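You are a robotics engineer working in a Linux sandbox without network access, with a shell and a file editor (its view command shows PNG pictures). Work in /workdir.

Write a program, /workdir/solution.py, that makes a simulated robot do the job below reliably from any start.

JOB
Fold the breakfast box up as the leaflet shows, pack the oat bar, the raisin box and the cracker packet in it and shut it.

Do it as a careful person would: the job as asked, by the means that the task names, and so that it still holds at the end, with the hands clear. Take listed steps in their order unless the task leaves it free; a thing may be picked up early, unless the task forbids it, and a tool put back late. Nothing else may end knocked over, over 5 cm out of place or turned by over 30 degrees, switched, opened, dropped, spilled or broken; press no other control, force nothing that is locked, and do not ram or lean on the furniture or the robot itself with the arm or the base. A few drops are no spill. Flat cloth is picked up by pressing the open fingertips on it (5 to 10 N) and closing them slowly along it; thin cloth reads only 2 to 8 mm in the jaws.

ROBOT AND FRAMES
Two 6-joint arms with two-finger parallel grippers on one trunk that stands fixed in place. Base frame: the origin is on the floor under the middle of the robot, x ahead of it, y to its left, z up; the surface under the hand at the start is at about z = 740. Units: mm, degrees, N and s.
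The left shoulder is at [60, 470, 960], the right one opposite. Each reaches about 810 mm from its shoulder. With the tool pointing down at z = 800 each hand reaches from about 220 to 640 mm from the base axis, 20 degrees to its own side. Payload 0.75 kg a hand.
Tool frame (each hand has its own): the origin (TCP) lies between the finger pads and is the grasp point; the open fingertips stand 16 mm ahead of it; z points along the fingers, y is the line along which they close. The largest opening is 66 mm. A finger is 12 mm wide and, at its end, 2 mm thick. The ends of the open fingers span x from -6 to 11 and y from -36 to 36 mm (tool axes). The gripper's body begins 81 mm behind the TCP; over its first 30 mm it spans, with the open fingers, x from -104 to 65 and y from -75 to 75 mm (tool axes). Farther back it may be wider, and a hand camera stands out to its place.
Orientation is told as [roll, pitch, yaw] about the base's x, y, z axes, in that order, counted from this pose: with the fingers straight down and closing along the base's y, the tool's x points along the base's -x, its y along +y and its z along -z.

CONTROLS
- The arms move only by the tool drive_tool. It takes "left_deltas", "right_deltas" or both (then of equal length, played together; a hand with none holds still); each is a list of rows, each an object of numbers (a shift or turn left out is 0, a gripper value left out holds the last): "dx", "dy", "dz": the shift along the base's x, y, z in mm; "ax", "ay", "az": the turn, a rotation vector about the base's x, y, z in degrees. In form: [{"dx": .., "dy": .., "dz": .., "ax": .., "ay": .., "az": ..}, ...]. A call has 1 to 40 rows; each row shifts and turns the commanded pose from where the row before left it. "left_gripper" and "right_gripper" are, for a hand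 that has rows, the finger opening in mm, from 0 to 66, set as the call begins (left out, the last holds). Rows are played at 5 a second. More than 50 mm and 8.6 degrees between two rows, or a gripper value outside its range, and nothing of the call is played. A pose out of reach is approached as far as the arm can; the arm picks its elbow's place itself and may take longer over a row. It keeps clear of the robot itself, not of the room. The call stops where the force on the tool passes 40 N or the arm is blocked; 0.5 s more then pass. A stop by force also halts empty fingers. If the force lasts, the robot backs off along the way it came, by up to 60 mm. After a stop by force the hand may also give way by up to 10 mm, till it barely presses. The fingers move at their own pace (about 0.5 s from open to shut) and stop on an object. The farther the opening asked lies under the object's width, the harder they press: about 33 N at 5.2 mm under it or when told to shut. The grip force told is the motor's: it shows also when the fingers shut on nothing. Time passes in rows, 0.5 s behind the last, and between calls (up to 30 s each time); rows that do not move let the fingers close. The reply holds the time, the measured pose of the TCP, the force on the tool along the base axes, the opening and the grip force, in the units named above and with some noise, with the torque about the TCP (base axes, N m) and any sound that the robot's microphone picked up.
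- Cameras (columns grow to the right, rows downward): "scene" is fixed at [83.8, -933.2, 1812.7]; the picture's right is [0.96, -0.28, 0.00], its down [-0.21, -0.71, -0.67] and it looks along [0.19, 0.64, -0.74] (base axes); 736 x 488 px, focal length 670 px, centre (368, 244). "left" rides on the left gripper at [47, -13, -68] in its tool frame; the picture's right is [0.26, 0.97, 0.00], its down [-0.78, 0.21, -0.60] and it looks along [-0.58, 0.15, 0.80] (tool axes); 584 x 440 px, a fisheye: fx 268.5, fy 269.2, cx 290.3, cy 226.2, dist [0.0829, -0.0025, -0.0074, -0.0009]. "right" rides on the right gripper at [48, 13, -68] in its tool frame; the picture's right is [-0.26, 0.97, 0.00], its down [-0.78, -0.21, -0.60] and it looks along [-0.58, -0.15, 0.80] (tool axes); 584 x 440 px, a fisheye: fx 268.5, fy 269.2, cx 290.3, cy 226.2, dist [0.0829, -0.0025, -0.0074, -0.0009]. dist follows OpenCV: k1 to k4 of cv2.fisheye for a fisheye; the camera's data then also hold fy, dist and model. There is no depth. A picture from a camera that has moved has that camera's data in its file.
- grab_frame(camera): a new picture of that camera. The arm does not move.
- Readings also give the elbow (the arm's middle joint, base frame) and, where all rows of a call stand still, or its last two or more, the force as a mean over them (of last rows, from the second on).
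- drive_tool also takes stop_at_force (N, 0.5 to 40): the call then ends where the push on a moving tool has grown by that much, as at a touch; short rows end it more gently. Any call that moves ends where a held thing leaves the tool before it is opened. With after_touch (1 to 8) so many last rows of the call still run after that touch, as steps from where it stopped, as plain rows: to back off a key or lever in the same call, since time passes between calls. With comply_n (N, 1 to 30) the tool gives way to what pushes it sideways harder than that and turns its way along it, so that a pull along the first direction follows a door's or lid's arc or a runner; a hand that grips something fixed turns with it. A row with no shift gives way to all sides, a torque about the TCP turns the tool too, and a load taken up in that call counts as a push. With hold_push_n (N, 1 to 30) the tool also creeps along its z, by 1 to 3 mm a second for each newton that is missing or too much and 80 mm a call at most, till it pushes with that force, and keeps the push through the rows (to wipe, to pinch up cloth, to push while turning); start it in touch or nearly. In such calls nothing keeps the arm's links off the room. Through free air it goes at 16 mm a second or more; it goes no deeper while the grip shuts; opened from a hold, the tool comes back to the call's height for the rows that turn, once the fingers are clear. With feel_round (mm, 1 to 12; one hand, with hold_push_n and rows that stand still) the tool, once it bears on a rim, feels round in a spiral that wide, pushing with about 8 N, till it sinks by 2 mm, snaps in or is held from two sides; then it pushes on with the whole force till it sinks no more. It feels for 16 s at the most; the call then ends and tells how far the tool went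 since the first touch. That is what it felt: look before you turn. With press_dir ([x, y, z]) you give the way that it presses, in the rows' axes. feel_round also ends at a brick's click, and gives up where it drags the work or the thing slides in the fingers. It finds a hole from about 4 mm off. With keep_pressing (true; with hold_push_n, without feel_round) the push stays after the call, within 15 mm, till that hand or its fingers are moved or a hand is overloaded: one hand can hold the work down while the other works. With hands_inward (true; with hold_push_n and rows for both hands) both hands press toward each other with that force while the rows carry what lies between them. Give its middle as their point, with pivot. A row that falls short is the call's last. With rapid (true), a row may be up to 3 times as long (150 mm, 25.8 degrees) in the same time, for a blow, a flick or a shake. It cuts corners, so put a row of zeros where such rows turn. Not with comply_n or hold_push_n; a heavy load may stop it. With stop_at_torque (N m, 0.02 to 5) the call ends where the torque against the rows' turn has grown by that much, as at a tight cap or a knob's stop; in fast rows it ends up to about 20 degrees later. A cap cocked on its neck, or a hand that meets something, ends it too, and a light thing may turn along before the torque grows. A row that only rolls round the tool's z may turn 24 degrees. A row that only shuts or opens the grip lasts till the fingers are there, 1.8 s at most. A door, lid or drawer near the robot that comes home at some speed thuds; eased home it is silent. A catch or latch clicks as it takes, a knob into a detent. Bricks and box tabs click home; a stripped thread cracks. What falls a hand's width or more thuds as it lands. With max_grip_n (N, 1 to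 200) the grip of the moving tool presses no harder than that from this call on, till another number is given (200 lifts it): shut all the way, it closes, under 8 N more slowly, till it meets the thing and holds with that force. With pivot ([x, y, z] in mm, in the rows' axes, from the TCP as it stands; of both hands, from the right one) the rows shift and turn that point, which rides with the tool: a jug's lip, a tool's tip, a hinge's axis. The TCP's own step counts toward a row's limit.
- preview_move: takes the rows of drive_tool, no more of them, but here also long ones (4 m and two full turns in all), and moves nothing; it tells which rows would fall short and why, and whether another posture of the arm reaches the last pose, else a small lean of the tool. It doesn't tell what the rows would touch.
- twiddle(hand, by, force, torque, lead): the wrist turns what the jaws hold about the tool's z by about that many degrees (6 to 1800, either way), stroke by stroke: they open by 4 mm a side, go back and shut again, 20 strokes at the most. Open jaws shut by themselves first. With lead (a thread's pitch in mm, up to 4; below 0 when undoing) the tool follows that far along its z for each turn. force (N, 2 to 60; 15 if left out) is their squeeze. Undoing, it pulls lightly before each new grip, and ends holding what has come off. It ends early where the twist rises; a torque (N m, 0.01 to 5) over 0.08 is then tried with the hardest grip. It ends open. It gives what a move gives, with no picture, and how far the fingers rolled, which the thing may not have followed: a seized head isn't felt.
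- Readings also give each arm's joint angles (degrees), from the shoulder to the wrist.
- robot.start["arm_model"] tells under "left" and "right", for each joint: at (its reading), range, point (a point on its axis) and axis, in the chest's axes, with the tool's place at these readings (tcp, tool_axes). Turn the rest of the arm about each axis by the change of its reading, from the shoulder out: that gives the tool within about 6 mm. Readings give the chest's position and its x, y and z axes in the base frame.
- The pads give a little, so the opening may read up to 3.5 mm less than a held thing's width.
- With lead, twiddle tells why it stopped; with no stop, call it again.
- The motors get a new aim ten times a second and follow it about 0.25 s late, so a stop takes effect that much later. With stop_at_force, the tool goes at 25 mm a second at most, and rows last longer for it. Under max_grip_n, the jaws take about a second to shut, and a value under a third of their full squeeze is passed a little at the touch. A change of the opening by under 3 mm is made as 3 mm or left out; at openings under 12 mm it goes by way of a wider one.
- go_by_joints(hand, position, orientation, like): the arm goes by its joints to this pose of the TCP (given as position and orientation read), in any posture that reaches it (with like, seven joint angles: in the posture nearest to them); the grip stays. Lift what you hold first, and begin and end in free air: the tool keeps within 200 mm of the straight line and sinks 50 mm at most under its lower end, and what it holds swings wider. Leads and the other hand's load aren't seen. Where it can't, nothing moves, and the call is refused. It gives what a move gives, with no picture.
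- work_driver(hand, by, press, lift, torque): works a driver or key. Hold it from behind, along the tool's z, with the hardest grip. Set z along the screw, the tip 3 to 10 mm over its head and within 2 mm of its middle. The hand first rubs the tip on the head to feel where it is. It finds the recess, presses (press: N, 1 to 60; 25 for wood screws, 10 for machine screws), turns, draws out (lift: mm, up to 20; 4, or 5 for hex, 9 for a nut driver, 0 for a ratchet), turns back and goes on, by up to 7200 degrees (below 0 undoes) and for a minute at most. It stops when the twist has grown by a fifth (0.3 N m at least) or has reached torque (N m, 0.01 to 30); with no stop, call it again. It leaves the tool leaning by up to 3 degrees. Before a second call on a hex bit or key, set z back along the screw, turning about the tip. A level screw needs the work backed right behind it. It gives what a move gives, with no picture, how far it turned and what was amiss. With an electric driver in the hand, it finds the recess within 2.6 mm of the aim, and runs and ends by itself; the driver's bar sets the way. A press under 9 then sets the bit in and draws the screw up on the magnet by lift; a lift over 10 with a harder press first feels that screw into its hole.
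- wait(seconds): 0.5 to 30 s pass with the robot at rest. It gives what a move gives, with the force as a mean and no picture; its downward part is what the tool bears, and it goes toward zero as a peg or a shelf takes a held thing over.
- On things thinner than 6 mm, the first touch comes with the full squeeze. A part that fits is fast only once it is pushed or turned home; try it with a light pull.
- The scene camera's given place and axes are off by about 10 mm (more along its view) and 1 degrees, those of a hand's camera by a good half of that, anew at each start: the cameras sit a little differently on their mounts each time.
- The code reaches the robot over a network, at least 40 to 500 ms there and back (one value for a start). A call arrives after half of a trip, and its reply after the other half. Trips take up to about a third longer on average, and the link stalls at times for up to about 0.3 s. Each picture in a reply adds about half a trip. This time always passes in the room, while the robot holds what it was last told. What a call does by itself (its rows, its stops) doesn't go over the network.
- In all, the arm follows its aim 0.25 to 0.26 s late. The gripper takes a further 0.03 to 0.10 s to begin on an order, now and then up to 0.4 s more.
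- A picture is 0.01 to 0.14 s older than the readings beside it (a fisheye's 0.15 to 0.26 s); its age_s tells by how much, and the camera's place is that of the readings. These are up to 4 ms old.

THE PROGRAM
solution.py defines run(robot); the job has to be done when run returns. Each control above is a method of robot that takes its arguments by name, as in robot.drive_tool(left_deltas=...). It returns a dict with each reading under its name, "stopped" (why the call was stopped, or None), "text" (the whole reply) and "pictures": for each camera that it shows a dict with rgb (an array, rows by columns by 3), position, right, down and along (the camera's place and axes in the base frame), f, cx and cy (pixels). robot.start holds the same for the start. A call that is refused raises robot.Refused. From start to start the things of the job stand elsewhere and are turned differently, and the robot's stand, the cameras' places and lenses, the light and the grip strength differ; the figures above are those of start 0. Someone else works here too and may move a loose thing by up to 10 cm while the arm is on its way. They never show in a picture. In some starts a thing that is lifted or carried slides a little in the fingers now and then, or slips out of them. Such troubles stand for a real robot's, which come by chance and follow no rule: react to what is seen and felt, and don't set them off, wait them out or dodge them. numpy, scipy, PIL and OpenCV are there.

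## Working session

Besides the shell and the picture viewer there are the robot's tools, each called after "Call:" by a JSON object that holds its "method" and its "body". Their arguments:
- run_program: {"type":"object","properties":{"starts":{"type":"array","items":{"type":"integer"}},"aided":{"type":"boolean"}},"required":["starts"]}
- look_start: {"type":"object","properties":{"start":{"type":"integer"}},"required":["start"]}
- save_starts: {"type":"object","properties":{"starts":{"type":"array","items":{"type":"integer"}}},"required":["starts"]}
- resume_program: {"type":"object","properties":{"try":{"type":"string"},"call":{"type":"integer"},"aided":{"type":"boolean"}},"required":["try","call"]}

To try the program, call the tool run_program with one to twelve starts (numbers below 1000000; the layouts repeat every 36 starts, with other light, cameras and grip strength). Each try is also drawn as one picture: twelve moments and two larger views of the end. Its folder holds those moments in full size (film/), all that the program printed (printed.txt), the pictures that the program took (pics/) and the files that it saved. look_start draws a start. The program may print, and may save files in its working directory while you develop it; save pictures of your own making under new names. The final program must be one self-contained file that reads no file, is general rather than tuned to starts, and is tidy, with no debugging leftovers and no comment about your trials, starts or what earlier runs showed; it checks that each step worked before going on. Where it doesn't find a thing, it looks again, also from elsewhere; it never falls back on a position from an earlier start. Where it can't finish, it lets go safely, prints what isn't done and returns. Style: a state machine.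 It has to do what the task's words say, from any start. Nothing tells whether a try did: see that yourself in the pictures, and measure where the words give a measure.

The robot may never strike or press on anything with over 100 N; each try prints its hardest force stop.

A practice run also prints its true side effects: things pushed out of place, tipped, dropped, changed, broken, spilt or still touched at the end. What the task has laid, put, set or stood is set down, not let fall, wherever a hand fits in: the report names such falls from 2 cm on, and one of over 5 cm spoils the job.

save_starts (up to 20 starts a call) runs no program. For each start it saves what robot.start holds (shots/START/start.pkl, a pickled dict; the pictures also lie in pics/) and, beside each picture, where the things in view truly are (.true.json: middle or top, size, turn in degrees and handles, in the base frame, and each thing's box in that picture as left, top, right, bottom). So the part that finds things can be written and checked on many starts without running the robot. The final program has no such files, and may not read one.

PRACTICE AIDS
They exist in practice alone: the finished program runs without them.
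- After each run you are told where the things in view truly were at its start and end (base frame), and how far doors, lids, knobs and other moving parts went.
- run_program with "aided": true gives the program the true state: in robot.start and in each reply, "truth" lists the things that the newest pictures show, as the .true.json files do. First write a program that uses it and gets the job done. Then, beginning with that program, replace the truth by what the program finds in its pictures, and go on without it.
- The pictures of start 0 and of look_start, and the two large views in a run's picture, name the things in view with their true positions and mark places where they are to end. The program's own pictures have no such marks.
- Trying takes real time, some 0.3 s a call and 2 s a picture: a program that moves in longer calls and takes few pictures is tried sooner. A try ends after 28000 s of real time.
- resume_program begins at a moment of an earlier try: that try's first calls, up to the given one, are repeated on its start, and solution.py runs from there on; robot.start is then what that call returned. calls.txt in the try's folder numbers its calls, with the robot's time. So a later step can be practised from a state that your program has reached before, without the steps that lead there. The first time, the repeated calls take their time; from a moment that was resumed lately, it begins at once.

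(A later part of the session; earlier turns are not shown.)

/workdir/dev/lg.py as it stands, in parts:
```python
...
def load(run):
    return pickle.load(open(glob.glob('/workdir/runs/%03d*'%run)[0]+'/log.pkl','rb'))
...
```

```bash
cd /workdir; sed -n 441,870p dev/parts/6_job.py
```

```text
        return True

    def free_spot(self, name):
        """A place on the table, out of the way, where the packet is easy to grasp again."""
        spots = [(x, y, yaw) for x in range(600, 340, -10) for y in range(350, 180, -10) for yaw in (0, 90)]
        for margin in (24, 14):
            for spot in sorted(spots, key=lambda spot: spot[0] - 2 * spot[1]):
                outline = self.footprint(name, 0, spot)
                if outline[:, 0].min() > 315 and outline[:, 1].max() < 372 and not self.in_the_way(name, spot) \
                        and np.linalg.norm(spot[:2] - shoulder("left")[:2]) < 570 \
                        and not self.crowded(name, self.footprint(name, margin, spot)):
                    return spot
        raise GiveUp(f"no free place for the {name}")

    def plan_grasp(self, name, destination):
        """The left hand's poses for taking the packet and for setting it down, and its opening; None if there are none."""
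        openings = [opening for opening in PACKETS[name].width + np.array([22, 12])
                    if not self.crowded(name, rectangle(self.packets[name], 20, min(opening, OPEN) + 12))]
        if not openings:
            return None
        plans = []
        for lean in (0, 10, -10, 20, -20):
            for closing in (Y, -Y):
                grasp = frame((0, 0, 0), (sin(lean), 0, -cos(lean)), closing) @ pose(position=10 * Z)
                grasp = raised(seated(raised(grasp, TABLE), 0, 4), -TABLE)
                for turn in (0, 180):
                    take, leave = on_table(*self.packets[name]) @ grasp, destination @ pose(rot(Z, turn)) @ grasp
                    margin = self.margin("left", [take, raised(take, 110), leave, raised(leave, 110)])
                    if margin > 5:
                        swing = abs(self.joints("left", take) - self.joints("left", leave))[5]
                        plans.append((abs(lean) / 4 + swing / 60 - min(margin, 15), take, leave))
        refused = []
        for _, take, leave in sorted(plans, key=lambda plan: plan[0]):
            if not any(np.allclose(take, other) for other in refused):
                nearer = pose(position=(-10, 0, -6)) @ take
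                if self.clear_of_robot("left", self.route("left", raised(take, 50), 110)[::4] + [nearer]):
                    return take, leave, openings[0]
                refused.append(take)
        return None

    def nudge_packet(self, name):
        """Draw a packet that cannot be grasped where it lies toward the middle of the left hand's reach."""
        start = self.packets[name]
        ends = [start + (far * cos(way), far * sin(way), 0) for far in (25, 45, 70, 100, 130) for way in range(0, 360, 15)]

        def cost(end):
            swept = np.vstack([self.footprint(name, -3, start), self.footprint(name, 3, end)])
            blocked = 2 * self.crowded(name, swept) + self.crowded(name, rectangle(end, 20, PACKETS[name].width + 36)) \
                + (overlap(self.footprint(name, 0, end), self.box_footprint()) and self.state != "pack")
            too_far = max(0, np.linalg.norm(end[:2] - shoulder("left")[:2]) - 550)
            return 500 * blocked + 3 * too_far + 3 * max(0, 295 - end[0]) + 3 * max(0, end[1] - max(340, start[1])) \
                + np.linalg.norm(end - start)

        end = min(ends, key=cost)
        tool = self.pressing_pose("left", [start[:2], end[:2]], 14)

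        def tool_at(place, height):
            return {"left": tool(place[:2], PACKETS[name].height + height)}

        self.travel(tool_at(start, 30), self.headroom(), grip={"left": 14})
        self.drag(tool_at, start, end, 7)
        self.packets[name] = end

    def hover(self, name, destination):
        """Bring the open hand over a packet and look at it again; returns the plan for moving it, if there is one."""
        for _ in range(3):
            start, plan = self.packets[name], self.plan_grasp(name, destination)
            if plan is None:
                return None
            take, leave, opening = plan
            self.travel({"left": raised(take, 60)}, self.headroom(), grip={"left": opening})
            del self.packets[name]
            if name not in self.note_packets(self.picture("left")):
                break
            shift = np.r_[self.packets[name][:2] - start[:2], wrap(self.packets[name][2] - start[2], 180)]
            if np.linalg.norm(shift[:2]) < 15 and abs(shift[2]) < 12:
                return on_table(*start + shift) @ inverse(on_table(*start)) @ take, leave
        raise Setback(f"the {name} has been moved")

    def move_packet(self, name, destination):
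        packet, plan = PACKETS[name], self.hover(name, destination)
        if plan is None:
            return self.nudge_packet(name)
        take, leave = plan
        self.glide({"left": raised(take, 26)}, step=20)
        self.go({"left": take}, step=7, rest=1)
        self.jaws("left", 0, force=10)
        if abs(self.arms["left"].width - packet.width + 1) > 5:
            raise Setback(f"the {name} is not in the fingers")
        try:
            self.set_down(packet, leave)
        except Setback:
            self.goal["left"] = self.at("left")
            self.set_down(packet, take)
            raise
        self.packets[name] = np.r_[destination[:2, 3], bearing(destination[:2, 0])]
        self.seek_packet(name)

    def set_down(self, packet, tool):
        """Carry the packet in the left hand to this pose and let go of it there."""
        self.travel({"left": raised(tool, 14)}, 70 if self.state == "pack" else 32)
        if self.arms["left"].width > packet.width - 8:
            self.go({"left": tool}, step=6, rest=1)
        self.jaws("left", packet.width + 10)
        self.go({"left": raised(tool, 70)}, step=25)

    # -------------------------------------------------------------- folding

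    def holding_pose(self, hand, spot, height, lean, width, closing):
        return seated(self.world.box() @ slanted((*spot, 0), SIDE[hand] * lean, closing), width, height)

    def hold_down(self, hand, spot, lean, width, closing):
        """Press the box's floor on the table with both fingertips."""
        def tool(height):
            return {hand: self.holding_pose(hand, spot, height, lean, width, closing)}

        self.travel(tool(70), self.headroom(), grip={hand: width})
        self.glance(hand)
        self.glide(tool(12), step=20)
        self.go(tool(CARD), push={hand: -13 * Z}, step=6)

    def let_up(self, hand):
        self.go({hand: raised(self.goal[hand], 80)}, push={hand: NO_PUSH}, step=25)

    def flap_frame(self, hand, name, station, lean):
        """The frame on a flap's crease, the hand's closing sense in it and its lean along the crease."""
        edge = self.world.box() @ crease_frame(name, station)
        sense = -np.sign(edge[0, 0]) if hand == "right" else 1.0
        aside = Y * np.tan(np.radians(lean)) * np.sign(edge[:3, 1] @ (edge[:3, 3] - shoulder(hand)))
        return edge, sense, aside

    def nip(self, hand, name, station, length, inside=8, roll=36, lean=0):
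        """Start a flat flap: one fingertip stands behind its crease, the other takes its edge up as the hand rolls."""
        edge, sense, aside = self.flap_frame(hand, name, station, lean)
        width = min(OPEN, length + inside + 7)
        level = -np.degrees(2.6 / width)

        def tool(height, angle, opening):
            return edge @ frame((-inside, 0, height + 5 * sin(lean)), aside + (sin(angle), 0, -cos(angle)),
                                sense * np.array([cos(angle), 0, sin(angle)]), -sense * opening / 2)

        self.travel({hand: tool(28, level, width)}, self.headroom(), grip={hand: width})
        self.glance(hand)
        self.glide({hand: tool(10, level, width)}, step=8)
        self.go({hand: tool(CARD, level, width)}, push={hand: -8 * Z}, step=5)
        self.go({hand: [tool(CARD, level, width - 2), tool(CARD, level, width - 5)]},
                push={hand: -15 * Z}, grip={hand: width - 4})
        self.press(hand, 20)
        self.jaws(hand, length - 8, force=18)
        width = self.arms[hand].width
        self.go({hand: tool(CARD, roll, width - 2)}, turn=7.5)
        self.go({hand: [tool(12, roll, width), tool(45, roll - 10, width)]},
                grip={hand: self.arms[hand].width + 3}, push={hand: NO_PUSH}, step=25)

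    def swing(self, hand, tool, normal, stages):
        """Push a flap round its crease in stages, each time as hard as it takes."""
        force = 7.0
        for low, high in zip(stages, stages[1:]):
            self.go({hand: [tool(angle) for angle in np.linspace(low, high, int((high - low) / 10) + 2)[1:]]},
                    push={hand: force * normal(high)}, step=10)
            self.insist(hand)
            force = np.clip(self.arms[hand].push @ normal(high), 4, 16)

    def sweep(self, name, station, length, top, lean):
        """Fold a started flap far over with the outer finger of the right hand, so that it springs back upright."""
        edge, sense, aside = self.flap_frame("right", name, station, lean)

        def finger(out, height):
            return edge @ frame((out, 0, height + 1), aside + (-sin(5), 0, -cos(5)), sense * X, sense * 30)

        def tool(angle):
            if angle <= 90:
                return finger((length - 2) * cos(angle) + 1.5 * sin(angle), max(1, (length - 6) * sin(angle) - 6))
            return finger((length - 9) * cos(angle) + 1.5 * sin(angle), 1.5 + (length - 9) * sin(angle) - 1.5 * cos(angle))

        def normal(angle):
            return edge[:3, :3] @ ((-sin(angle), 0, cos(angle)) if angle > 90 else -X)

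        start = self.angle(name)
        self.travel({"right": finger(length + 10, length + 15)}, 70, grip={"right": 60})
        self.glide({"right": finger(length + 8, 12)}, step=15)
        self.go({"right": finger(length + 5, 1)}, step=6)
        self.swing("right", tool, normal, [start] + [a for a in (35, 65, 95, 120, 140, 158) if start < a < top - 5] + [top])
        back = [tool(angle) for angle in np.linspace(top, 90, 5)] + [finger(10, length - 8), finger(25, length + 25)]
        self.go({"right": back}, push={"right": NO_PUSH}, step=20)

    def fold_side(self, end):
        name, s = end + " side", ENDS[end]
        station = {"near": -40, "far": -78}[end]
        if self.angle(name) < 5:
            self.expect({name: (12, 0, 36)})
            return self.nip("right", name, station, WALL)
        self.expect({name: (87, 0, 105), end + " front ear": (-38, -60, 30), end + " back ear": (-38, -60, 30)})
        self.hold_down("left", {"near": (40, -10), "far": (-40, -45)}[end], 30, 40, X)
        self.sweep(name, station, WALL, 172, 13)
        self.let_up("left")

    def fold_ear(self, hand, end, name):
        """Turn an ear in with a finger and pinch it toward its side wall, so that it springs back square."""
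        box, s, holder = self.world.box(), -SIDE[hand], OTHER[hand]

        def tool(out, along, opening, height=22):
            return box @ slanted((ENDS[end] * (out + opening / 2), s * along, height), -22 * s, -X * s)

        def arc(angle, opening, height=22):
            out = 96.5 - 36 * sin(angle) + 12 * max(0, cos(angle)) + 6 * (angle < -60)
            return tool(out, 98.2 + 36 * cos(angle) + 6 * sin(max(angle, 0)), opening, height)

        self.expect({name: (87, -45, 120)})
        self.take_wall(holder, wall_grip(holder, end, 14))
        self.go({holder: self.goal[holder]}, push={holder: -10 * Z})
        self.travel({hand: arc(-65, 0, 75)}, 75, grip={hand: 0})
        self.glide({hand: arc(-65, 0)}, step=25)
        self.go({hand: [arc(angle, 0) for angle in np.linspace(-50, 0, 4)] + [arc(40, 54)]}, step=15)
        self.jaws(hand, 54)
        self.go({hand: [arc(angle, 54) for angle in np.linspace(55, 135, 7)]}, step=15)
        self.go({hand: tool(84, 60, 14)}, grip={hand: 14}, rest=3, step=15)
        self.go({hand: [tool(36, 60, OPEN)] * 3 + [tool(36, 70, OPEN, 75)]}, grip={hand: OPEN}, step=15)
        self.leave_wall(holder)

    def at_front(self, along, height, lean, finger=0.0):
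        """The left hand's pose on the box's middle line, closing across the front wall and leaning toward the back."""
        return self.world.box() @ slanted((0, along, height), -lean, Y, finger)

    def in_box(self, along, up):
        """A force that lies in the box's middle plane."""
        return self.world.box()[:3, :3] @ (0, along, up)

    def break_wall_top(self):
        """Raise the front wall, pinch it at its upper crease and bend the wall's top over."""
        def wedge(along, height, lean=40):
            return self.at_front(along, height, lean, 20)

        def pinch(angle, lean):
            return self.at_front(101.6 + 48.1 * cos(angle) - sin(lean), 1.5 + 48.1 * sin(angle) - cos(lean), lean)

        self.expect({"front": (29, 0, 60), "top": (42, 0, 81)})
        self.hold_down("right", (0, -45), 20, 50, X)
        self.travel({"left": wedge(212, 40)}, self.headroom(), grip={"left": 40})
        self.glide({"left": wedge(210, 12)}, step=15)
        self.go({"left": wedge(204, 1.5)}, step=6)
        self.go({"left": [wedge(196, 2), wedge(186, 6), wedge(170, 12), wedge(153, 19)]},
                push={"left": self.in_box(-4, 1)}, step=8)
        self.go({"left": [wedge(101.6 + 50 * cos(angle), 1.5 + 50 * sin(angle), lean)
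                          for angle, lean in ((30, 38), (45, 32), (60, 22), (78, 10))]},
                push={"left": self.in_box(-3, 0)}, step=10)
        self.go({"left": pinch(80, 10)}, grip={"left": 12}, push={"left": NO_PUSH}, rest=2)
        self.jaws("left", 0)
        self.go({"left": [pinch(70, 8), pinch(55, 2)]}, push={"left": self.in_box(2, -5)}, step=10)
        self.go({"left": [pinch(40, -8), pinch(25, -17), pinch(10, -25)]}, step=10)
        self.go({"left": [pinch(25, -15), pinch(38, -15)]}, push={"left": NO_PUSH}, step=10)
        self.go({"left": pinch(38, -15)}, grip={"left": 39}, rest=2)
        self.go({"left": [self.at_front(128, 85, -15), self.at_front(128, 110, 0)]})
        self.let_up("right")

    def lock_front(self):
        """Roll the inner wall over the ears, pinch the double wall and press its tabs into their slots."""
        def rear_finger(along, height, lean, opening=39):
            return self.at_front(along, height, lean, -opening / 2)

        self.expect({"front": (90, 21, 99), "top": (82, 22, 100), "inner": (98, 2, 110)})
        self.hold_down("right", (0, -45), 22, 50, X)
        self.travel({"left": rear_finger(160, 105, 15)}, self.headroom(), grip={"left": 39})
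        self.glide({"left": rear_finger(160, 60, 38)})
        self.go({"left": [rear_finger(along, height, 38) for along, height in ((140, 64), (118, 68), (95, 67), (75, 61))]},
                push={"left": self.in_box(-3, -2)}, step=12)
        self.go({"left": [rear_finger(66, 47, 22), rear_finger(66, 30, 5)]}, push={"left": -6 * Z}, step=6)
        self.go({"left": [rear_finger(70, 18, -7.5), rear_finger(74, 9, -15)]}, push={"left": self.in_box(1, -4)}, step=6)
        self.go({"left": self.goal["left"] @ pose(position=9.5 * Y)}, grip={"left": 0}, push={"left": NO_PUSH},
                rest=4, step=10)
        self.go({"left": rear_finger(93, 14, 0, 9)}, push={"left": -8 * Z}, rest=1)
        self.go({"left": rear_finger(93, 13, -14, 13)}, push={"left": -12 * Z}, rest=2)
        self.go({"left": self.at_front(98, 15, 0)}, grip={"left": 30}, push={"left": NO_PUSH}, rest=2)
        self.go({"left": [self.at_front(98, 22, 0), self.at_front(98, 90, 0)]}, grip={"left": 60})
        self.let_up("right")

    def rod(self, point, lean=45):
        """The right hand's pose with its shut fingers on a point, coming from behind the box."""
        return self.world.box() @ slanted(point, lean, -X)

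    def on_lid(self, back, lid, out, off=4.0, lean=52):
        """The right hand's pose on the lid's outer face, so far out from its crease."""
        panel = panel_poses({"back": back, "lid": lid})[NAMES.index("lid")]
        return self.rod(apply(panel, (0, -149.7 - out, CARD / 2 - off)), lean)

    def break_back_wall(self):
        """Hold the back wall down and tilt the tray up from it; the lid then stands off the table."""
        def tilted(angle):
            return self.world.box() @ turn_about(BACK_CREASE, X, angle) @ wall_grip()

        self.expect({"back": (14, 0, 39), "lid": (0, -21, 21)})
        self.take_wall("left", wall_grip())
        self.travel({"right": self.rod((0, -122, 40), 40)}, 110, grip={"right": 0})
        self.glide({"right": self.rod((0, -122, 17), 40)}, step=15)
        self.go({"right": self.rod((0, -122, 6), 40)}, push={"right": -14 * Z}, step=6)
        self.go({"left": [tilted(angle) for angle in np.r_[np.linspace(4, 55, 15), np.linspace(55, 20, 6)]]})
        self.go({"right": self.rod((0, -160, 90), 40)}, push={"right": NO_PUSH})
        self.go({"left": [tilted(angle) for angle in np.linspace(15, 0, 4)]})
        self.leave_wall("left")

    def raise_back_wall(self):
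        def tool(angle, out=218):
            return self.on_lid(angle, 0, out, lean=np.interp(angle, (40, 90), (50, 40)))

        start = self.angle("back") + self.angle("lid")
        self.expect({"back": (23, 0, 60), "lid": (0, -21, 21)})
        self.hold_down("left", (0, 0), 20, 40, -X)
        self.travel({"right": tool(max(start - 6, 2), 262)}, self.headroom(), grip={"right": 0})
        self.glide({"right": tool(max(start - 5, 2), 222)}, step=15)
        self.go({"right": [tool(angle) for angle in np.linspace(start, 90, 16)]})
        self.go({"right": [tool(angle) for angle in np.linspace(90, 30, 10)] + [tool(20), tool(16, 272)]})
        self.let_up("left")

    def pin_pose(self, spot, angle, off=0.0):
        """The left hand's pose on the lid, which it has brought down to this angle."""
        out = -101.6 - spot[1]
        return self.holding_pose("left", (spot[0], -101.6 - out * cos(angle)), CARD + out * sin(angle) + off, 30, 40, X)

    def lower_lid(self, spot, angle):
        start = self.angle("back") + self.angle("lid")
        self.travel({"left": self.pin_pose(spot, start, 30), "right": self.rod((0, -430, 180), 20)}, self.headroom(),
                    grip={"left": 40})
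        self.glide({"left": [self.pin_pose(spot, a) for a in np.linspace(start, angle, 4)]}, step=20)

    def release_lid(self, spot):
        rise = [self.pin_pose(spot, angle) for angle in (8, 16, 24)] + [self.pin_pose(spot, 24, 70)]
        self.go({"left": rise}, push={"left": NO_PUSH}, step=20)

    def pin_lid(self, spot):
        self.go({"left": self.pin_pose(spot, 0)}, push={"left": -15 * Z}, step=6)

    def start_wing(self, end):
        """Tip the box till its lid lies flat, hold a wing down and roll the box up from it."""
        s, tip = ENDS[end], self.angle("back") + 2
        ahead, lean = {"near": ((0, 0.06, -1), 32), "far": ((-0.2, 0.35, -0.92), 45)}[end]
        grip = slanted((-96.5 * s, 0, 25), -lean, X)

        def tool(height):
            return self.world.box() @ frame((103 * s, -280, height), ahead, -X)

        def held(pitch, roll):
            return self.world.box() @ turn_about((94 * s, 0, 0), Y * s, roll) @ turn_about(BACK_CREASE, X, pitch) @ grip

        self.expect({"back": (self.angle("back"), 0, 45), "lid": (0, -21, 21), end + " wing": (15, 0, 45)})
        self.take_wall("left", grip)
        self.go({"left": [held(pitch, 0) for pitch in np.linspace(0, tip, 7)]})
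        self.travel({"right": tool(40)}, 110, grip={"right": 0})
        self.glide({"right": tool(16)}, step=15)
        self.go({"right": tool(5)}, push={"right": -19 * Z}, step=6)
        self.go({"left": [held(tip, roll) for roll in np.r_[np.linspace(3, 42, 12), np.linspace(42, 20, 5)]]})
        self.go({"right": [tool(40), tool(140)]}, push={"right": NO_PUSH}, step=30)
        self.go({"left": [held(tip * share, 20 * share) for share in np.linspace(0.85, 0, 7)]})
        self.leave_wall("left")

    def fold_wing(self, end):
        name, spot = end + " wing", (-45 * ENDS[end], -228)
        self.expect({"back": (self.angle("back"), 0, 45), "lid": (0, -21, 21), name: (92, 0, 120)})
        self.lower_lid(spot, 4)
        self.pin_lid(spot)
        self.travel({"right": self.rod((0, -400, 130), 12)}, 110, grip={"right": OPEN})
        for crease in ("back", "lid"):
            self.world.set_crease(crease, 0, 0.05)
        self.world.loosen(4, 1.5)
        if not self.world.observe([self.picture("right")], panels=("lid", "tuck", "near wing", "far wing")):
            raise Setback("the lid is not made out")
        self.sweep(name, -262, LID_FLAP, 172, 15)
        self.travel({"right": self.rod((0, -430, 130), 12)}, 110)
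        self.release_lid(spot)

    def fold_tuck(self):
        """Bring the fingertips under the lid's flap before the lid is quite down, and push the flap up."""
        def tool(angle):
            return self.rod((0, -343.2 - 29 * cos(angle) - 4 * sin(angle), max(1.5 + 29 * sin(angle) - 3 * cos(angle), 5)))

        spot = (0, -215)
        self.expect({"back": (self.angle("back"), 0, 45), "lid": (0, -21, 21), "tuck": (62, 0, 99)})
        self.lower_lid(spot, 10)
        self.travel({"right": self.rod((0, -425, 25))}, 100, grip={"right": 0})
        self.glide({"right": [self.rod((0, -400, 8)), self.rod((0, -372, 7))]}, step=12)
        self.pin_lid(spot)
        self.swing("right", tool, lambda angle: self.in_box(sin(angle), cos(angle)), (20, 60, 95, 120))
        self.go({"right": [tool(angle) for angle in (100, 80, 60)] + [self.rod((0, -450, 60))]},
                push={"right": NO_PUSH}, step=20)
        self.release_lid(spot)

    def claw(self, lid, flap, out=29):
        """The left hand's pose with one fingertip on the lid and one on its flap, which points the given way."""
        crease = np.array([-102 + 193.5 * sin(lid), 49.6 + 193.5 * cos(lid)])
        offset = out * np.array([sin(flap), cos(flap)]) + 1.5 * np.array([-cos(flap), sin(flap)])
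        depth = 1.5 - offset @ (-cos(lid), sin(lid))
        return self.at_front(*crease + offset, np.degrees(np.arcsin(depth / 50)) - (90 - lid), 25)

    def shut_lid(self):
        """The right hand brings the lid over; the left one bends the flap in behind the front wall and presses."""
        back, lid = self.angle("back"), self.angle("lid")
        self.expect({"back": (88, 10, 97), "lid": (92, -10, 98), "tuck": (86, 50, 110)})
        stop = self.at_front(107, 30, 40)
        self.travel({"left": self.at_front(130, 55, 40)}, self.headroom(), grip={"left": 0})
        self.glance("left")
        self.glide({"left": stop}, step=15)
        if back + lid < 60:
            self.travel({"right": self.on_lid(back - 8, lid, 250)}, self.headroom(), grip={"right": 0})
            self.glide({"right": self.on_lid(back - 5, lid, 178)}, step=15)
            self.go({"right": [self.on_lid(angle, 0, 178) for angle in np.linspace(back + lid, 80, 10)]})
            self.go({"right": self.on_lid(82, 0, 100)}, step=25)
            back, lid = 90, 0
        else:
            self.travel({"right": self.on_lid(back, lid, 100, 40)}, self.headroom(), grip={"right": 0})
        for shares in ((0, 0.17, 0.33), (0.5, 0.66), (0.8, 0.92, 1)):
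            stages = [(back + (90 - back) * min(1, 2 * share), lid + (73 - lid) * share) for share in shares]
            self.go({"right": [self.on_lid(*stage, 100, lean=54) for stage in stages]},
                    push={"right": self.in_box(3 * cos(stages[-1][1]), -3 * sin(stages[-1][1]))}, step=12)
        self.glide({"left": [self.at_front(140, 45, 30), self.at_front(150, 135, 10)]})
        self.glide({"left": [raised(self.claw(75, 112), height) for height in (35, 15)]}, grip={"left": 50})
        self.go({"left": self.claw(75, 112)}, step=8)
        self.glide({"right": [self.on_lid(90, 73, 90, 22, 54), self.rod((0, -130, 70), 50), self.rod((0, -125, 32))]},
                   push={"right": NO_PUSH}, step=25)
        self.go({"right": self.rod((0, -106, 32))}, push={"right": self.in_box(3, 0)}, step=8)
        self.go({"left": [self.claw(75, flap) for flap in (130, 150, 165, 178)]}, push={"left": self.in_box(-5, 0)}, step=8)
        self.go({"left": self.claw(80, 178, 26)}, push={"left": self.in_box(-4, -3)}, step=8)
        self.go({"left": [self.at_front(55, 76, 5, -25), self.at_front(68, 70, 0, -25)]}, push={"left": -2 * Z}, step=8)
        self.go({"left": self.at_front(68, 50, 0, -25)}, push={"left": -12 * Z}, step=6)
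        self.go({"left": self.at_front(68, 110, 0, -25), "right": self.rod((0, -140, 50))},
                push=dict.fromkeys(HANDS, NO_PUSH), step=15)
        for crease in ("back", "lid"):
            self.world.set_crease(crease, 70, 3.0)


def run(robot):
    Job(robot).run()
```

```bash
cd /workdir; cat dev/harness.py; cat dev/C.sh dev/L.sh; cat dev/t32.py; cat dev/off2.py; cat dev/show.py
```

```text
import sys,pickle,copy,time,traceback,json,os
sys.path.insert(0,'/workdir/dev')
import final
from final import *
TN={'far side':'left side','near side':'right side','far front ear':'left front ear','near front ear':'right front ear','far back ear':'left back ear','near back ear':'right back ear','front':'front wall','top':'wall top','inner':'inner wall','back':'back wall','lid':'lid','far wing':'left lid wing','near wing':'right lid wing','tuck':'lid flap'}
SH={k:''.join(w[0] for w in k.split()) if ' ' in k else k for k in TN}
def fmt(a): return '['+' '.join('%.0f'%v if abs(v)>=20 else '%.1f'%v for v in np.ravel(a))+']'
class Proxy:
    def __init__(s,robot): s.robot=robot; s.start=robot.start; s.Refused=robot.Refused; s.n=0; s.truth={}; s.f=open('log.txt','w'); s.t=robot.start['time_s']; s.take(robot.start)
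    def take(s,r):
        for t in r.get('truth',[]): s.truth[t['name']]=dict(t,n=s.n)
        s.t=r.get('time_s',s.t)
    def say(s,*a): print(*[fmt(v) if isinstance(v,np.ndarray) else v for v in a],file=s.f,flush=True)
    def __getattr__(s,k):
        def call(**kw):
            r=getattr(s.robot,k)(**kw); s.n+=1; s.take(r)
            if k=='drive_tool':
                if r['stopped']: s.say('   STOP',s.n,r['stopped'][:150])
                for l in r['text'].split('\n'):
                    if l.startswith('heard') or 'short' in l: s.say('   TEXT',s.n,l[:200])
            if k=='preview_move' and 'short' in r['text']: s.say('   PREVIEW',r['text'][:200].replace('\n','|'))
            return r
        return call
def true_place(T):
    b=T['breakfast box']; ref={'front wall':(0,125.7),'back wall':(0,-125.7),'left side':(120.65,0),'right side':(-120.65,0),'inner wall':(0,180),'lid':(0,-246.4)}
    A=[(0,0)];B=[b['centre'][:2]]
    for k,v in ref.items():
        t=T.get('breakfast box '+k)
        if t and t['n']==b['n'] and t['centre'][2]<743 and abs(t['now'])<2: A.append(v);B.append(t['centre'][:2])
    if len(A)<3: return np.r_[b['centre'][:2],wrap(b['yaw']-180)]
    A=np.array(A)@[1,1j];B=np.array(B)@[1,1j]
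    z=((B-B.mean())*np.conj(A-A.mean())).sum(); z/=abs(z); c=B.mean()-z*A.mean()
    return np.array([c.real,c.imag,np.degrees(np.angle(z))])
class Dev(Job):
    verbose=()
    def say(s,*a): s.robot.say(*a)
    def picture(s,hand):
        data=s.robot.grab_frame(camera=hand)['pictures'][hand]; p=Picture(data,hand,s.arms[hand].q,s.arms[hand].width); data['width']=s.arms[hand].width
        p.file=os.getcwd()+'/im_%03d.pkl'%s.robot.n; pickle.dump((data,hand,p.joints,s.world,dict(s.robot.truth)),open(p.file,'wb')); return p
    def true_angles(s): return {k:s.robot.truth['breakfast box '+v]['now'] for k,v in TN.items() if 'breakfast box '+v in s.robot.truth}
    def report(s,tag):
        T=s.robot.truth
        if 'breakfast box' not in T: return s.say(tag,s.robot.n,s.world.place(),getattr(s.world,'fit',''),*['%s %.0f'%(SH[k],v) for k,v in s.world.angles().items() if abs(v)>1])
        tp=true_place(T); ta=s.true_angles(); out=[]
        for k,v in s.world.angles().items():
            t=ta.get(k)
            if t is not None and (abs(v-t)>3 or (k in s.changed and abs(t)>1)): out.append('%s %.0f/%s'%(SH[k],v,t if T['breakfast box '+TN[k]]['n']>=s.robot.n-1 else '(%s)'%t))
        s.say(tag,s.robot.n,'t%d'%s.robot.t,s.world.place(),'err',s.world.place()-tp,'tilt%d'%T['breakfast box']['tilt'] if T['breakfast box']['tilt'] else '','%d/%d'%tuple(getattr(s.world,'fit',(0,0))),*out)
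    def survey(s):
        was=s.fresh; s.changed=list(s.doubts)
        try: super().survey()
        finally:
            if not was: s.report('  survey')
    def survey_blank(s):
        s.changed=[]; super().survey_blank(); s.report('  blank')
    def note_packets(s,p):
        pickle.dump((s.world,p.file,p.hand,p.joints,dict(s.robot.truth)),open('pk_%03d.pkl'%s.robot.n,'wb'))
        seen=super().note_packets(p); T=s.robot.truth
        s.say('  packets',s.robot.n,*['%s %s%s'%(n[:3],fmt(s.packets[n].round()),'e'+fmt(np.r_[s.packets[n][:2]-T[n]['centre'][:2],wrap(s.packets[n][2]-T[n]['yaw'],180)]) if n in T else '') for n in seen])
        return seen
    def go(s,goals,*a,**kw):
        super().go(goals,*a,**kw)
        fr=sys._getframe(1); 
        while fr.f_code.co_name in('glide','travel','swing','insist','press','drag','pin_lid','bear'): fr=fr.f_back
        if fr.f_code.co_name in s.verbose:
            B=s.world.box(); ta=s.true_angles(); out=[]
            for h in goals: out+=[h[0],apply(inverse(B)@s.at(h),TIP),'e',B[:3,:3].T@gap(s.goal[h],s.at(h))[:3],'F',(B[:3,:3].T@s.arms[h].force).round().astype(int).tolist(),'w%.0f'%s.arms[h].width]
            b=s.robot.truth.get('breakfast box')
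            s.say('    %s:%d'%(fr.f_code.co_name,fr.f_lineno-fr.f_code.co_firstlineno),s.robot.n,*out,*['%s=%s'%(SH[k],ta.get(k)) for k in s.doubts],*(b['centre'][:2] if b else ''))
    def jaws(s,hand,*a,**kw):
        super().jaws(hand,*a,**kw); fr=sys._getframe(1)
        if fr.f_code.co_name in s.verbose: ta=s.true_angles(); s.say('    jaws',s.robot.n,'w%.1f'%s.arms[hand].width,'g%.0f'%s.reply[hand+'_gripper_force'],apply(inverse(s.world.box())@s.at(hand),TIP),*['%s=%s'%(SH[k],ta.get(k)) for k in s.doubts])
    def step(s):
        d={k:v for k,v in s.__dict__.items() if k not in('robot','reply')}
        pickle.dump((d,s.robot.n,s.robot.truth),open('step_%03d.pkl'%s.robot.n,'wb'))
        if s.state in s.stop: raise KeyboardInterrupt
        s.say(s.state.upper(),s.robot.n); super().step()
    def attempt(s,name,limit): return super().attempt(name,min(limit,s.limit if name.startswith('setback') else s.tries))
for name in ('drag_blank','move_box','nudge_packet','move_packet','nip','sweep','fold_ear','break_wall_top','lock_front','break_back_wall','raise_back_wall','fold_wing','start_wing','fold_tuck','shut_lid','let_go'):
    def wrapped(s,*a,_n=name,**k):
        s.say('  >',_n,*[v for v in a if isinstance(v,(str,list))]); return getattr(Job,_n)(s,*a,**k)
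    setattr(Dev,name,wrapped)
_obs=World.observe
def observe(w,pictures,doubts=None,panels=NAMES):
    J=CUR[0]; before=copy.deepcopy(w); ok=_obs(w,pictures,doubts,panels)
    pickle.dump((before,[(p.file,p.hand,p.joints) for p in pictures],doubts,panels,dict(J.robot.truth),w),open('obs_%03d.pkl'%J.robot.n,'wb'))
    if not ok or J.state in('find_box','lay_out') and 'cal' in J.verbose: J.changed=[]; J.report('  observe %s'%ok)
    return ok
CUR=[None]
def dev_run(robot,resume=None,stop=(),verbose=(),limit=3,tries=99,before=None):
    P=Proxy(robot); J=Dev(P); CUR[0]=J; World.observe=observe; J.changed=[]
    final.print=lambda *a: (P.say('PRINT',*a),print(*a))
    if resume:
        d,P.n,T=pickle.load(open('/workdir/runs/'+resume,'rb')); J.__dict__.update(d); P.truth=T
        if J.state in list(STEPS)[6:]: [J.world.set_crease(k,v,0.05) for k,v in LOCKED_FRONT.items()]
    J.stop,J.verbose,J.limit,J.tries=stop,verbose,limit,tries
    try:
        if before: before(J)
        J.run()
    except KeyboardInterrupt: pass
    except Exception: P.say(traceback.format_exc()[-900:])
    P.say('END',P.n,'t',P.t)
#!/bin/bash
# condensed logs
n=${1:-$(ls /workdir/runs | tail -1 | cut -c1-3)}
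python3 - /workdir/runs/${n}_* <<'P'
import sys,re
for d in sys.argv[1:]:
    print('==',d.split('/')[-1]); out=[]
    for l in open(d+'/log.txt'):
        l=re.sub(' +',' ',l.strip())
        if l.startswith('>'):
            w=l[2:].split(); out.append('\n'*0+w[0].replace('fold_','')+''.join(':'+x[0] for x in w[1:] if x not in('right','left')))
        elif l.startswith('survey') or l.startswith('blank'):
            m=re.search(r'^\w+ (\d+) .*err \[(.*?)\] *(tilt\d+)? *(\d+/\d+)(.*)',l)
            if not m: out.append('('+l[7:]+')'); continue
            e=[float(v) for v in m[2].split()]; s=[]
            if max(abs(e[0]),abs(e[1]))>3 or abs(e[2])>1.2: s.append('ERR[%s]'%m[2])
            if m[3]: s.append(m[3])
            for k,a,b in re.findall(r'(\w+) (-?\d+)/(-?[\d.]+)',m[5]):
                if abs(float(a)-float(b))>8: s.append('%s %s/%.0f'%(k,a,float(b)))
                elif k in('ns','fs','inner','nw','fw','tuck','front','lid') and not(k in('ns','fs') and float(b)>85 and 'ear' in ' '.join(out[-3:])): s.append('%s %.0f'%(k,float(b)))
            out.append('(%s)'%' '.join([m[1]]+s))
        elif l.startswith('STOP'): out.append('STOP%s:%s'%(l.split()[1],'left tool' if 'left the tool' in l else re.sub(r'.*\((\w)\w+ hand\).*at (\d+) N.*',r'\1\2N',l)[:40]))
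        elif l.startswith('PRINT'): 
            if 'stopped in' not in l: out.append('\n  !!'+l[6:90])
        elif l.startswith('TEXT'): out.append('"'+l[5:60]+'"')
        elif l.startswith('END') or l.startswith('Trace') or 'Error' in l or l.startswith('File'): out.append(l)
    print(' '.join(out))
P
#!/bin/bash
# logs of the newest run number (or the one given), optionally filtered
n=${1:-$(ls /workdir/runs | tail -1 | cut -c1-3)}
for d in /workdir/runs/${n}_*; do echo "== $(basename $d)"; grep -v '^$' $d/log.txt | sed 's/  */ /g' | cut -c1-230; done
from off2 import *
from multiprocessing import Pool
def one(f):
    b,pics,doubts,panels,T,w0=pickle.load(open(f,'rb'))
    if len(pics)<2 or not doubts: return None
    ps=[loadpic(*q) for q in pics]; ok=b.observe(ps,doubts,panels); out=[]
    n=max(t['n'] for t in T.values())
    for k in doubts:
        t=T.get('breakfast box '+TN[k])
        if t and t['n']>=n-1: out.append((k,b.angles()[k],t['now']))
    return f[14:-4],ok,b.fit,b.place()-w0.place(),out
fs=[f for r in sys.argv[1].split(',') for f in sorted(glob.glob('/workdir/runs/%s*/obs_*.pkl'%r))]
R=[r for r in Pool(2).map(one,fs) if r]
E={}
for f,ok,fit,dp,out in R:
    for k,a,t in out: E.setdefault(k.split()[-1],[]).append(a-t)
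    bad=['%s %.0f/%.0f'%(SH[k],a,t) for k,a,t in out if abs(a-t)>(7 if 'ear' not in k else 15)]
    if bad or not ok: print(f,ok,fit,*bad)
print(len(R),'fit',np.mean([r[2] for r in R],0),'dp',np.mean([r[3] for r in R],0),{k:'%.1f'%np.median(np.abs(v)) for k,v in E.items()})
from harness import *
import glob
def loadpic(f,hand=None,joints=None):
    if f.endswith('pkl'): d,hand,joints,w,T=pickle.load(open(f,'rb'))
    else: d=json.load(open(f[:-4]+'.json')); d['rgb']=cv2.imread(f)[...,::-1]; w=T=None
    p=Picture(d,hand,joints,d.get('width',66)); p.file=f; p.rgb=np.asarray(d['rgb']); p.world=w; p.truth=T; return p
def evid(p): return cv2.resize(cv2.cvtColor((p.card*127+128).astype(np.uint8),cv2.COLOR_GRAY2BGR),None,fx=2,fy=2)[::-1,::-1]
def tile(ims,cols,out='/workdir/pics/m.png'):
    h=max(i.shape[0] for i in ims); w=max(i.shape[1] for i in ims); rows=(len(ims)+cols-1)//cols
    M=np.zeros((rows*h,cols*w,3),np.uint8)
    for k,im in enumerate(ims): M[k//cols*h:k//cols*h+im.shape[0],k%cols*w:k%cols*w+im.shape[1]]=im
    cv2.imwrite(out,M)
def draw(w,p,scale=1):
    im=cv2.resize(p.rgb[...,::-1].copy(),None,fx=scale,fy=scale,interpolation=cv2.INTER_CUBIC if scale>1 else cv2.INTER_AREA)
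    px=p.project(apply(inverse(w.camera(p))@w.box(),box_outline(w.angles())))
    for o in np.split(px,OUTLINE_STARTS): cv2.polylines(im,[np.round(((o+.5)*scale-.5)*16).astype(np.int32)],True,(255,0,0),1,cv2.LINE_AA,4)
    im=im[::-1,::-1].copy(); cv2.putText(im,os.path.basename(p.file)[:-4],(3,14),0,0.5,(0,255,255),1); return im
np.set_printoptions(precision=1,suppress=True,linewidth=200)
import sys; from off2 import *
d=sorted(glob.glob('/workdir/runs/%s*'%sys.argv[1]))[0]; fs=sorted(glob.glob(d+'/im_*.pkl'))
sel=[f for f in fs if int(f[-7:-4]) in map(int,sys.argv[3].split(','))] if ',' in sys.argv[3] else fs[-int(sys.argv[3]):]
ims=[]
for f in sel:
    p=loadpic(f); w=p.world; o=d+'/obs_%03d.pkl'
    for k in (0,1):
        if os.path.exists(o%(int(f[-7:-4])+k)): w=pickle.load(open(o%(int(f[-7:-4])+k),'rb'))[-1]; break
    ims.append(draw(w,p,float(sys.argv[4]) if len(sys.argv)>4 else 1))
tile(ims,int(sys.argv[2]))
```

```bash
cd /workdir; ls runs/096_start9 | head -80 | tr '\n' ' '; bash dev/L.sh 096 | awk '/start9/,0' | head -60; ls shots | tr '\n' ' '
```

```text
calls.txt film film.png im_002.pkl im_003.pkl im_005.pkl im_006.pkl im_008.pkl im_009.pkl im_011.pkl im_012.pkl im_014.pkl im_016.pkl im_018.pkl im_020.pkl im_022.pkl log.txt obs_002.pkl obs_003.pkl obs_005.pkl obs_006.pkl obs_008.pkl obs_009.pkl obs_011.pkl obs_012.pkl pics pk_014.pkl pk_016.pkl pk_018.pkl pk_020.pkl pk_022.pkl printed.txt solution.py step_000.pkl step_012.pkl == 096_start9
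FIND_BOX 0
MAKE_ROOM 12
 packets 14 oat [340 336 234]e[3.5 3.9 -0.8] cra [448 304 71]e[1.2 -0.1 0.3] rai [595 310 118]e[3.3 -1.2 -0.4]
 packets 16 oat [337 330 234]e[1.5 -2.4 -0.5]
 packets 18 cra [447 301 71]e[0.0 -2.6 -0.3]
 packets 20 rai [592 307 118]e[0.1 -4.0 -0.1]
 packets 22 oat [337 330 234]e[1.0 -1.7 -0.6]
 > let_go
PRINT Gave up (no free place for the oat bar). Not done: moving the packets aside, laying the blank out, the side walls, the ears, the front wall, moving the tray, the back wall, the lid's wings, the lid's flap, packing, shutting 
END 26 t 41.4
0 1 10 11 12 13 14 15 16 17 18 19 2 3 4 5 6 7 8 9 
```

```bash
cd /workdir; python3 - <<'E'
import json,glob
for s in range(20):
    fs=glob.glob(f'shots/{s}/pics/*scene*.true.json')
    if not fs: print(s,'none'); continue
    T=json.load(open(fs[0]))
    T=T if isinstance(T,list) else T.get('things',T)
    out=[]
    for t in T:
        if t['name'].startswith('breakfast box '): continue
        c=t.get('centre') or t.get('top')
        out.append('%s(%d,%d,%d)'%(t['name'][:8],c[0],c[1],t.get('yaw',0)))
    print(s,*out)
E
```

```text
0 breakfas(345,-91,156) oat bar(238,213,-72) raisin b(384,201,-80) cracker (501,196,21)
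1 breakfas(297,-42,159) oat bar(374,444,-178) raisin b(284,334,-128) cracker (483,199,-101)
2 breakfas(403,-248,-174) oat bar(256,19,-67) raisin b(588,141,-73) cracker (338,147,-64) leaflet(688,-190,-90)
3 breakfas(464,-266,-172) oat bar(506,202,112) raisin b(305,15,-134) cracker (364,107,-175)
4 breakfas(301,-195,-173) oat bar(253,106,101) raisin b(344,79,42) cracker (466,225,-52)
5 breakfas(337,-155,-165) oat bar(391,140,-165) raisin b(546,119,-85) cracker (448,251,-105)
6 breakfas(475,-259,-159) oat bar(328,59,82) raisin b(482,128,49) cracker (625,79,120)
7 breakfas(345,-253,-167) oat bar(371,179,144) raisin b(502,145,68) cracker (398,76,-170) leaflet(692,-207,-79)
8 breakfas(383,-159,-160) oat bar(528,174,154) raisin b(526,34,112) cracker (361,187,11)
9 breakfas(478,0,-168) oat bar(336,332,-125) raisin b(592,311,118) cracker (447,304,-109)
10 breakfas(335,-22,175) oat bar(253,392,-6) raisin b(420,389,81) cracker (583,158,11)
11 breakfas(315,-186,159) oat bar(257,163,43) raisin b(604,107,114) cracker (414,96,-106) leaflet(675,-209,-102)
12 breakfas(431,-219,150) oat bar(498,162,15) raisin b(468,78,-36) cracker (318,116,-30)
13 breakfas(478,-175,-161) oat bar(555,387,158) raisin b(468,212,-141) cracker (613,109,-17)
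14 breakfas(341,-52,-161) oat bar(404,244,15) raisin b(527,162,107) cracker (219,286,-151)
15 breakfas(320,-187,-177) oat bar(451,228,112) raisin b(300,144,-66) cracker (478,47,-96)
16 breakfas(474,-218,175) oat bar(379,204,-15) raisin b(301,-3,-33) cracker (620,209,81)
17 breakfas(351,16,-164) oat bar(242,282,119) raisin b(339,329,-153) cracker (522,207,-14)
18 breakfas(460,-187,-172) oat bar(236,118,12) raisin b(403,281,119) cracker (397,88,49)
19 breakfas(306,-73,-175) oat bar(254,378,13) raisin b(420,226,-86) cracker (455,330,-109) leaflet(665,-170,-95)
```

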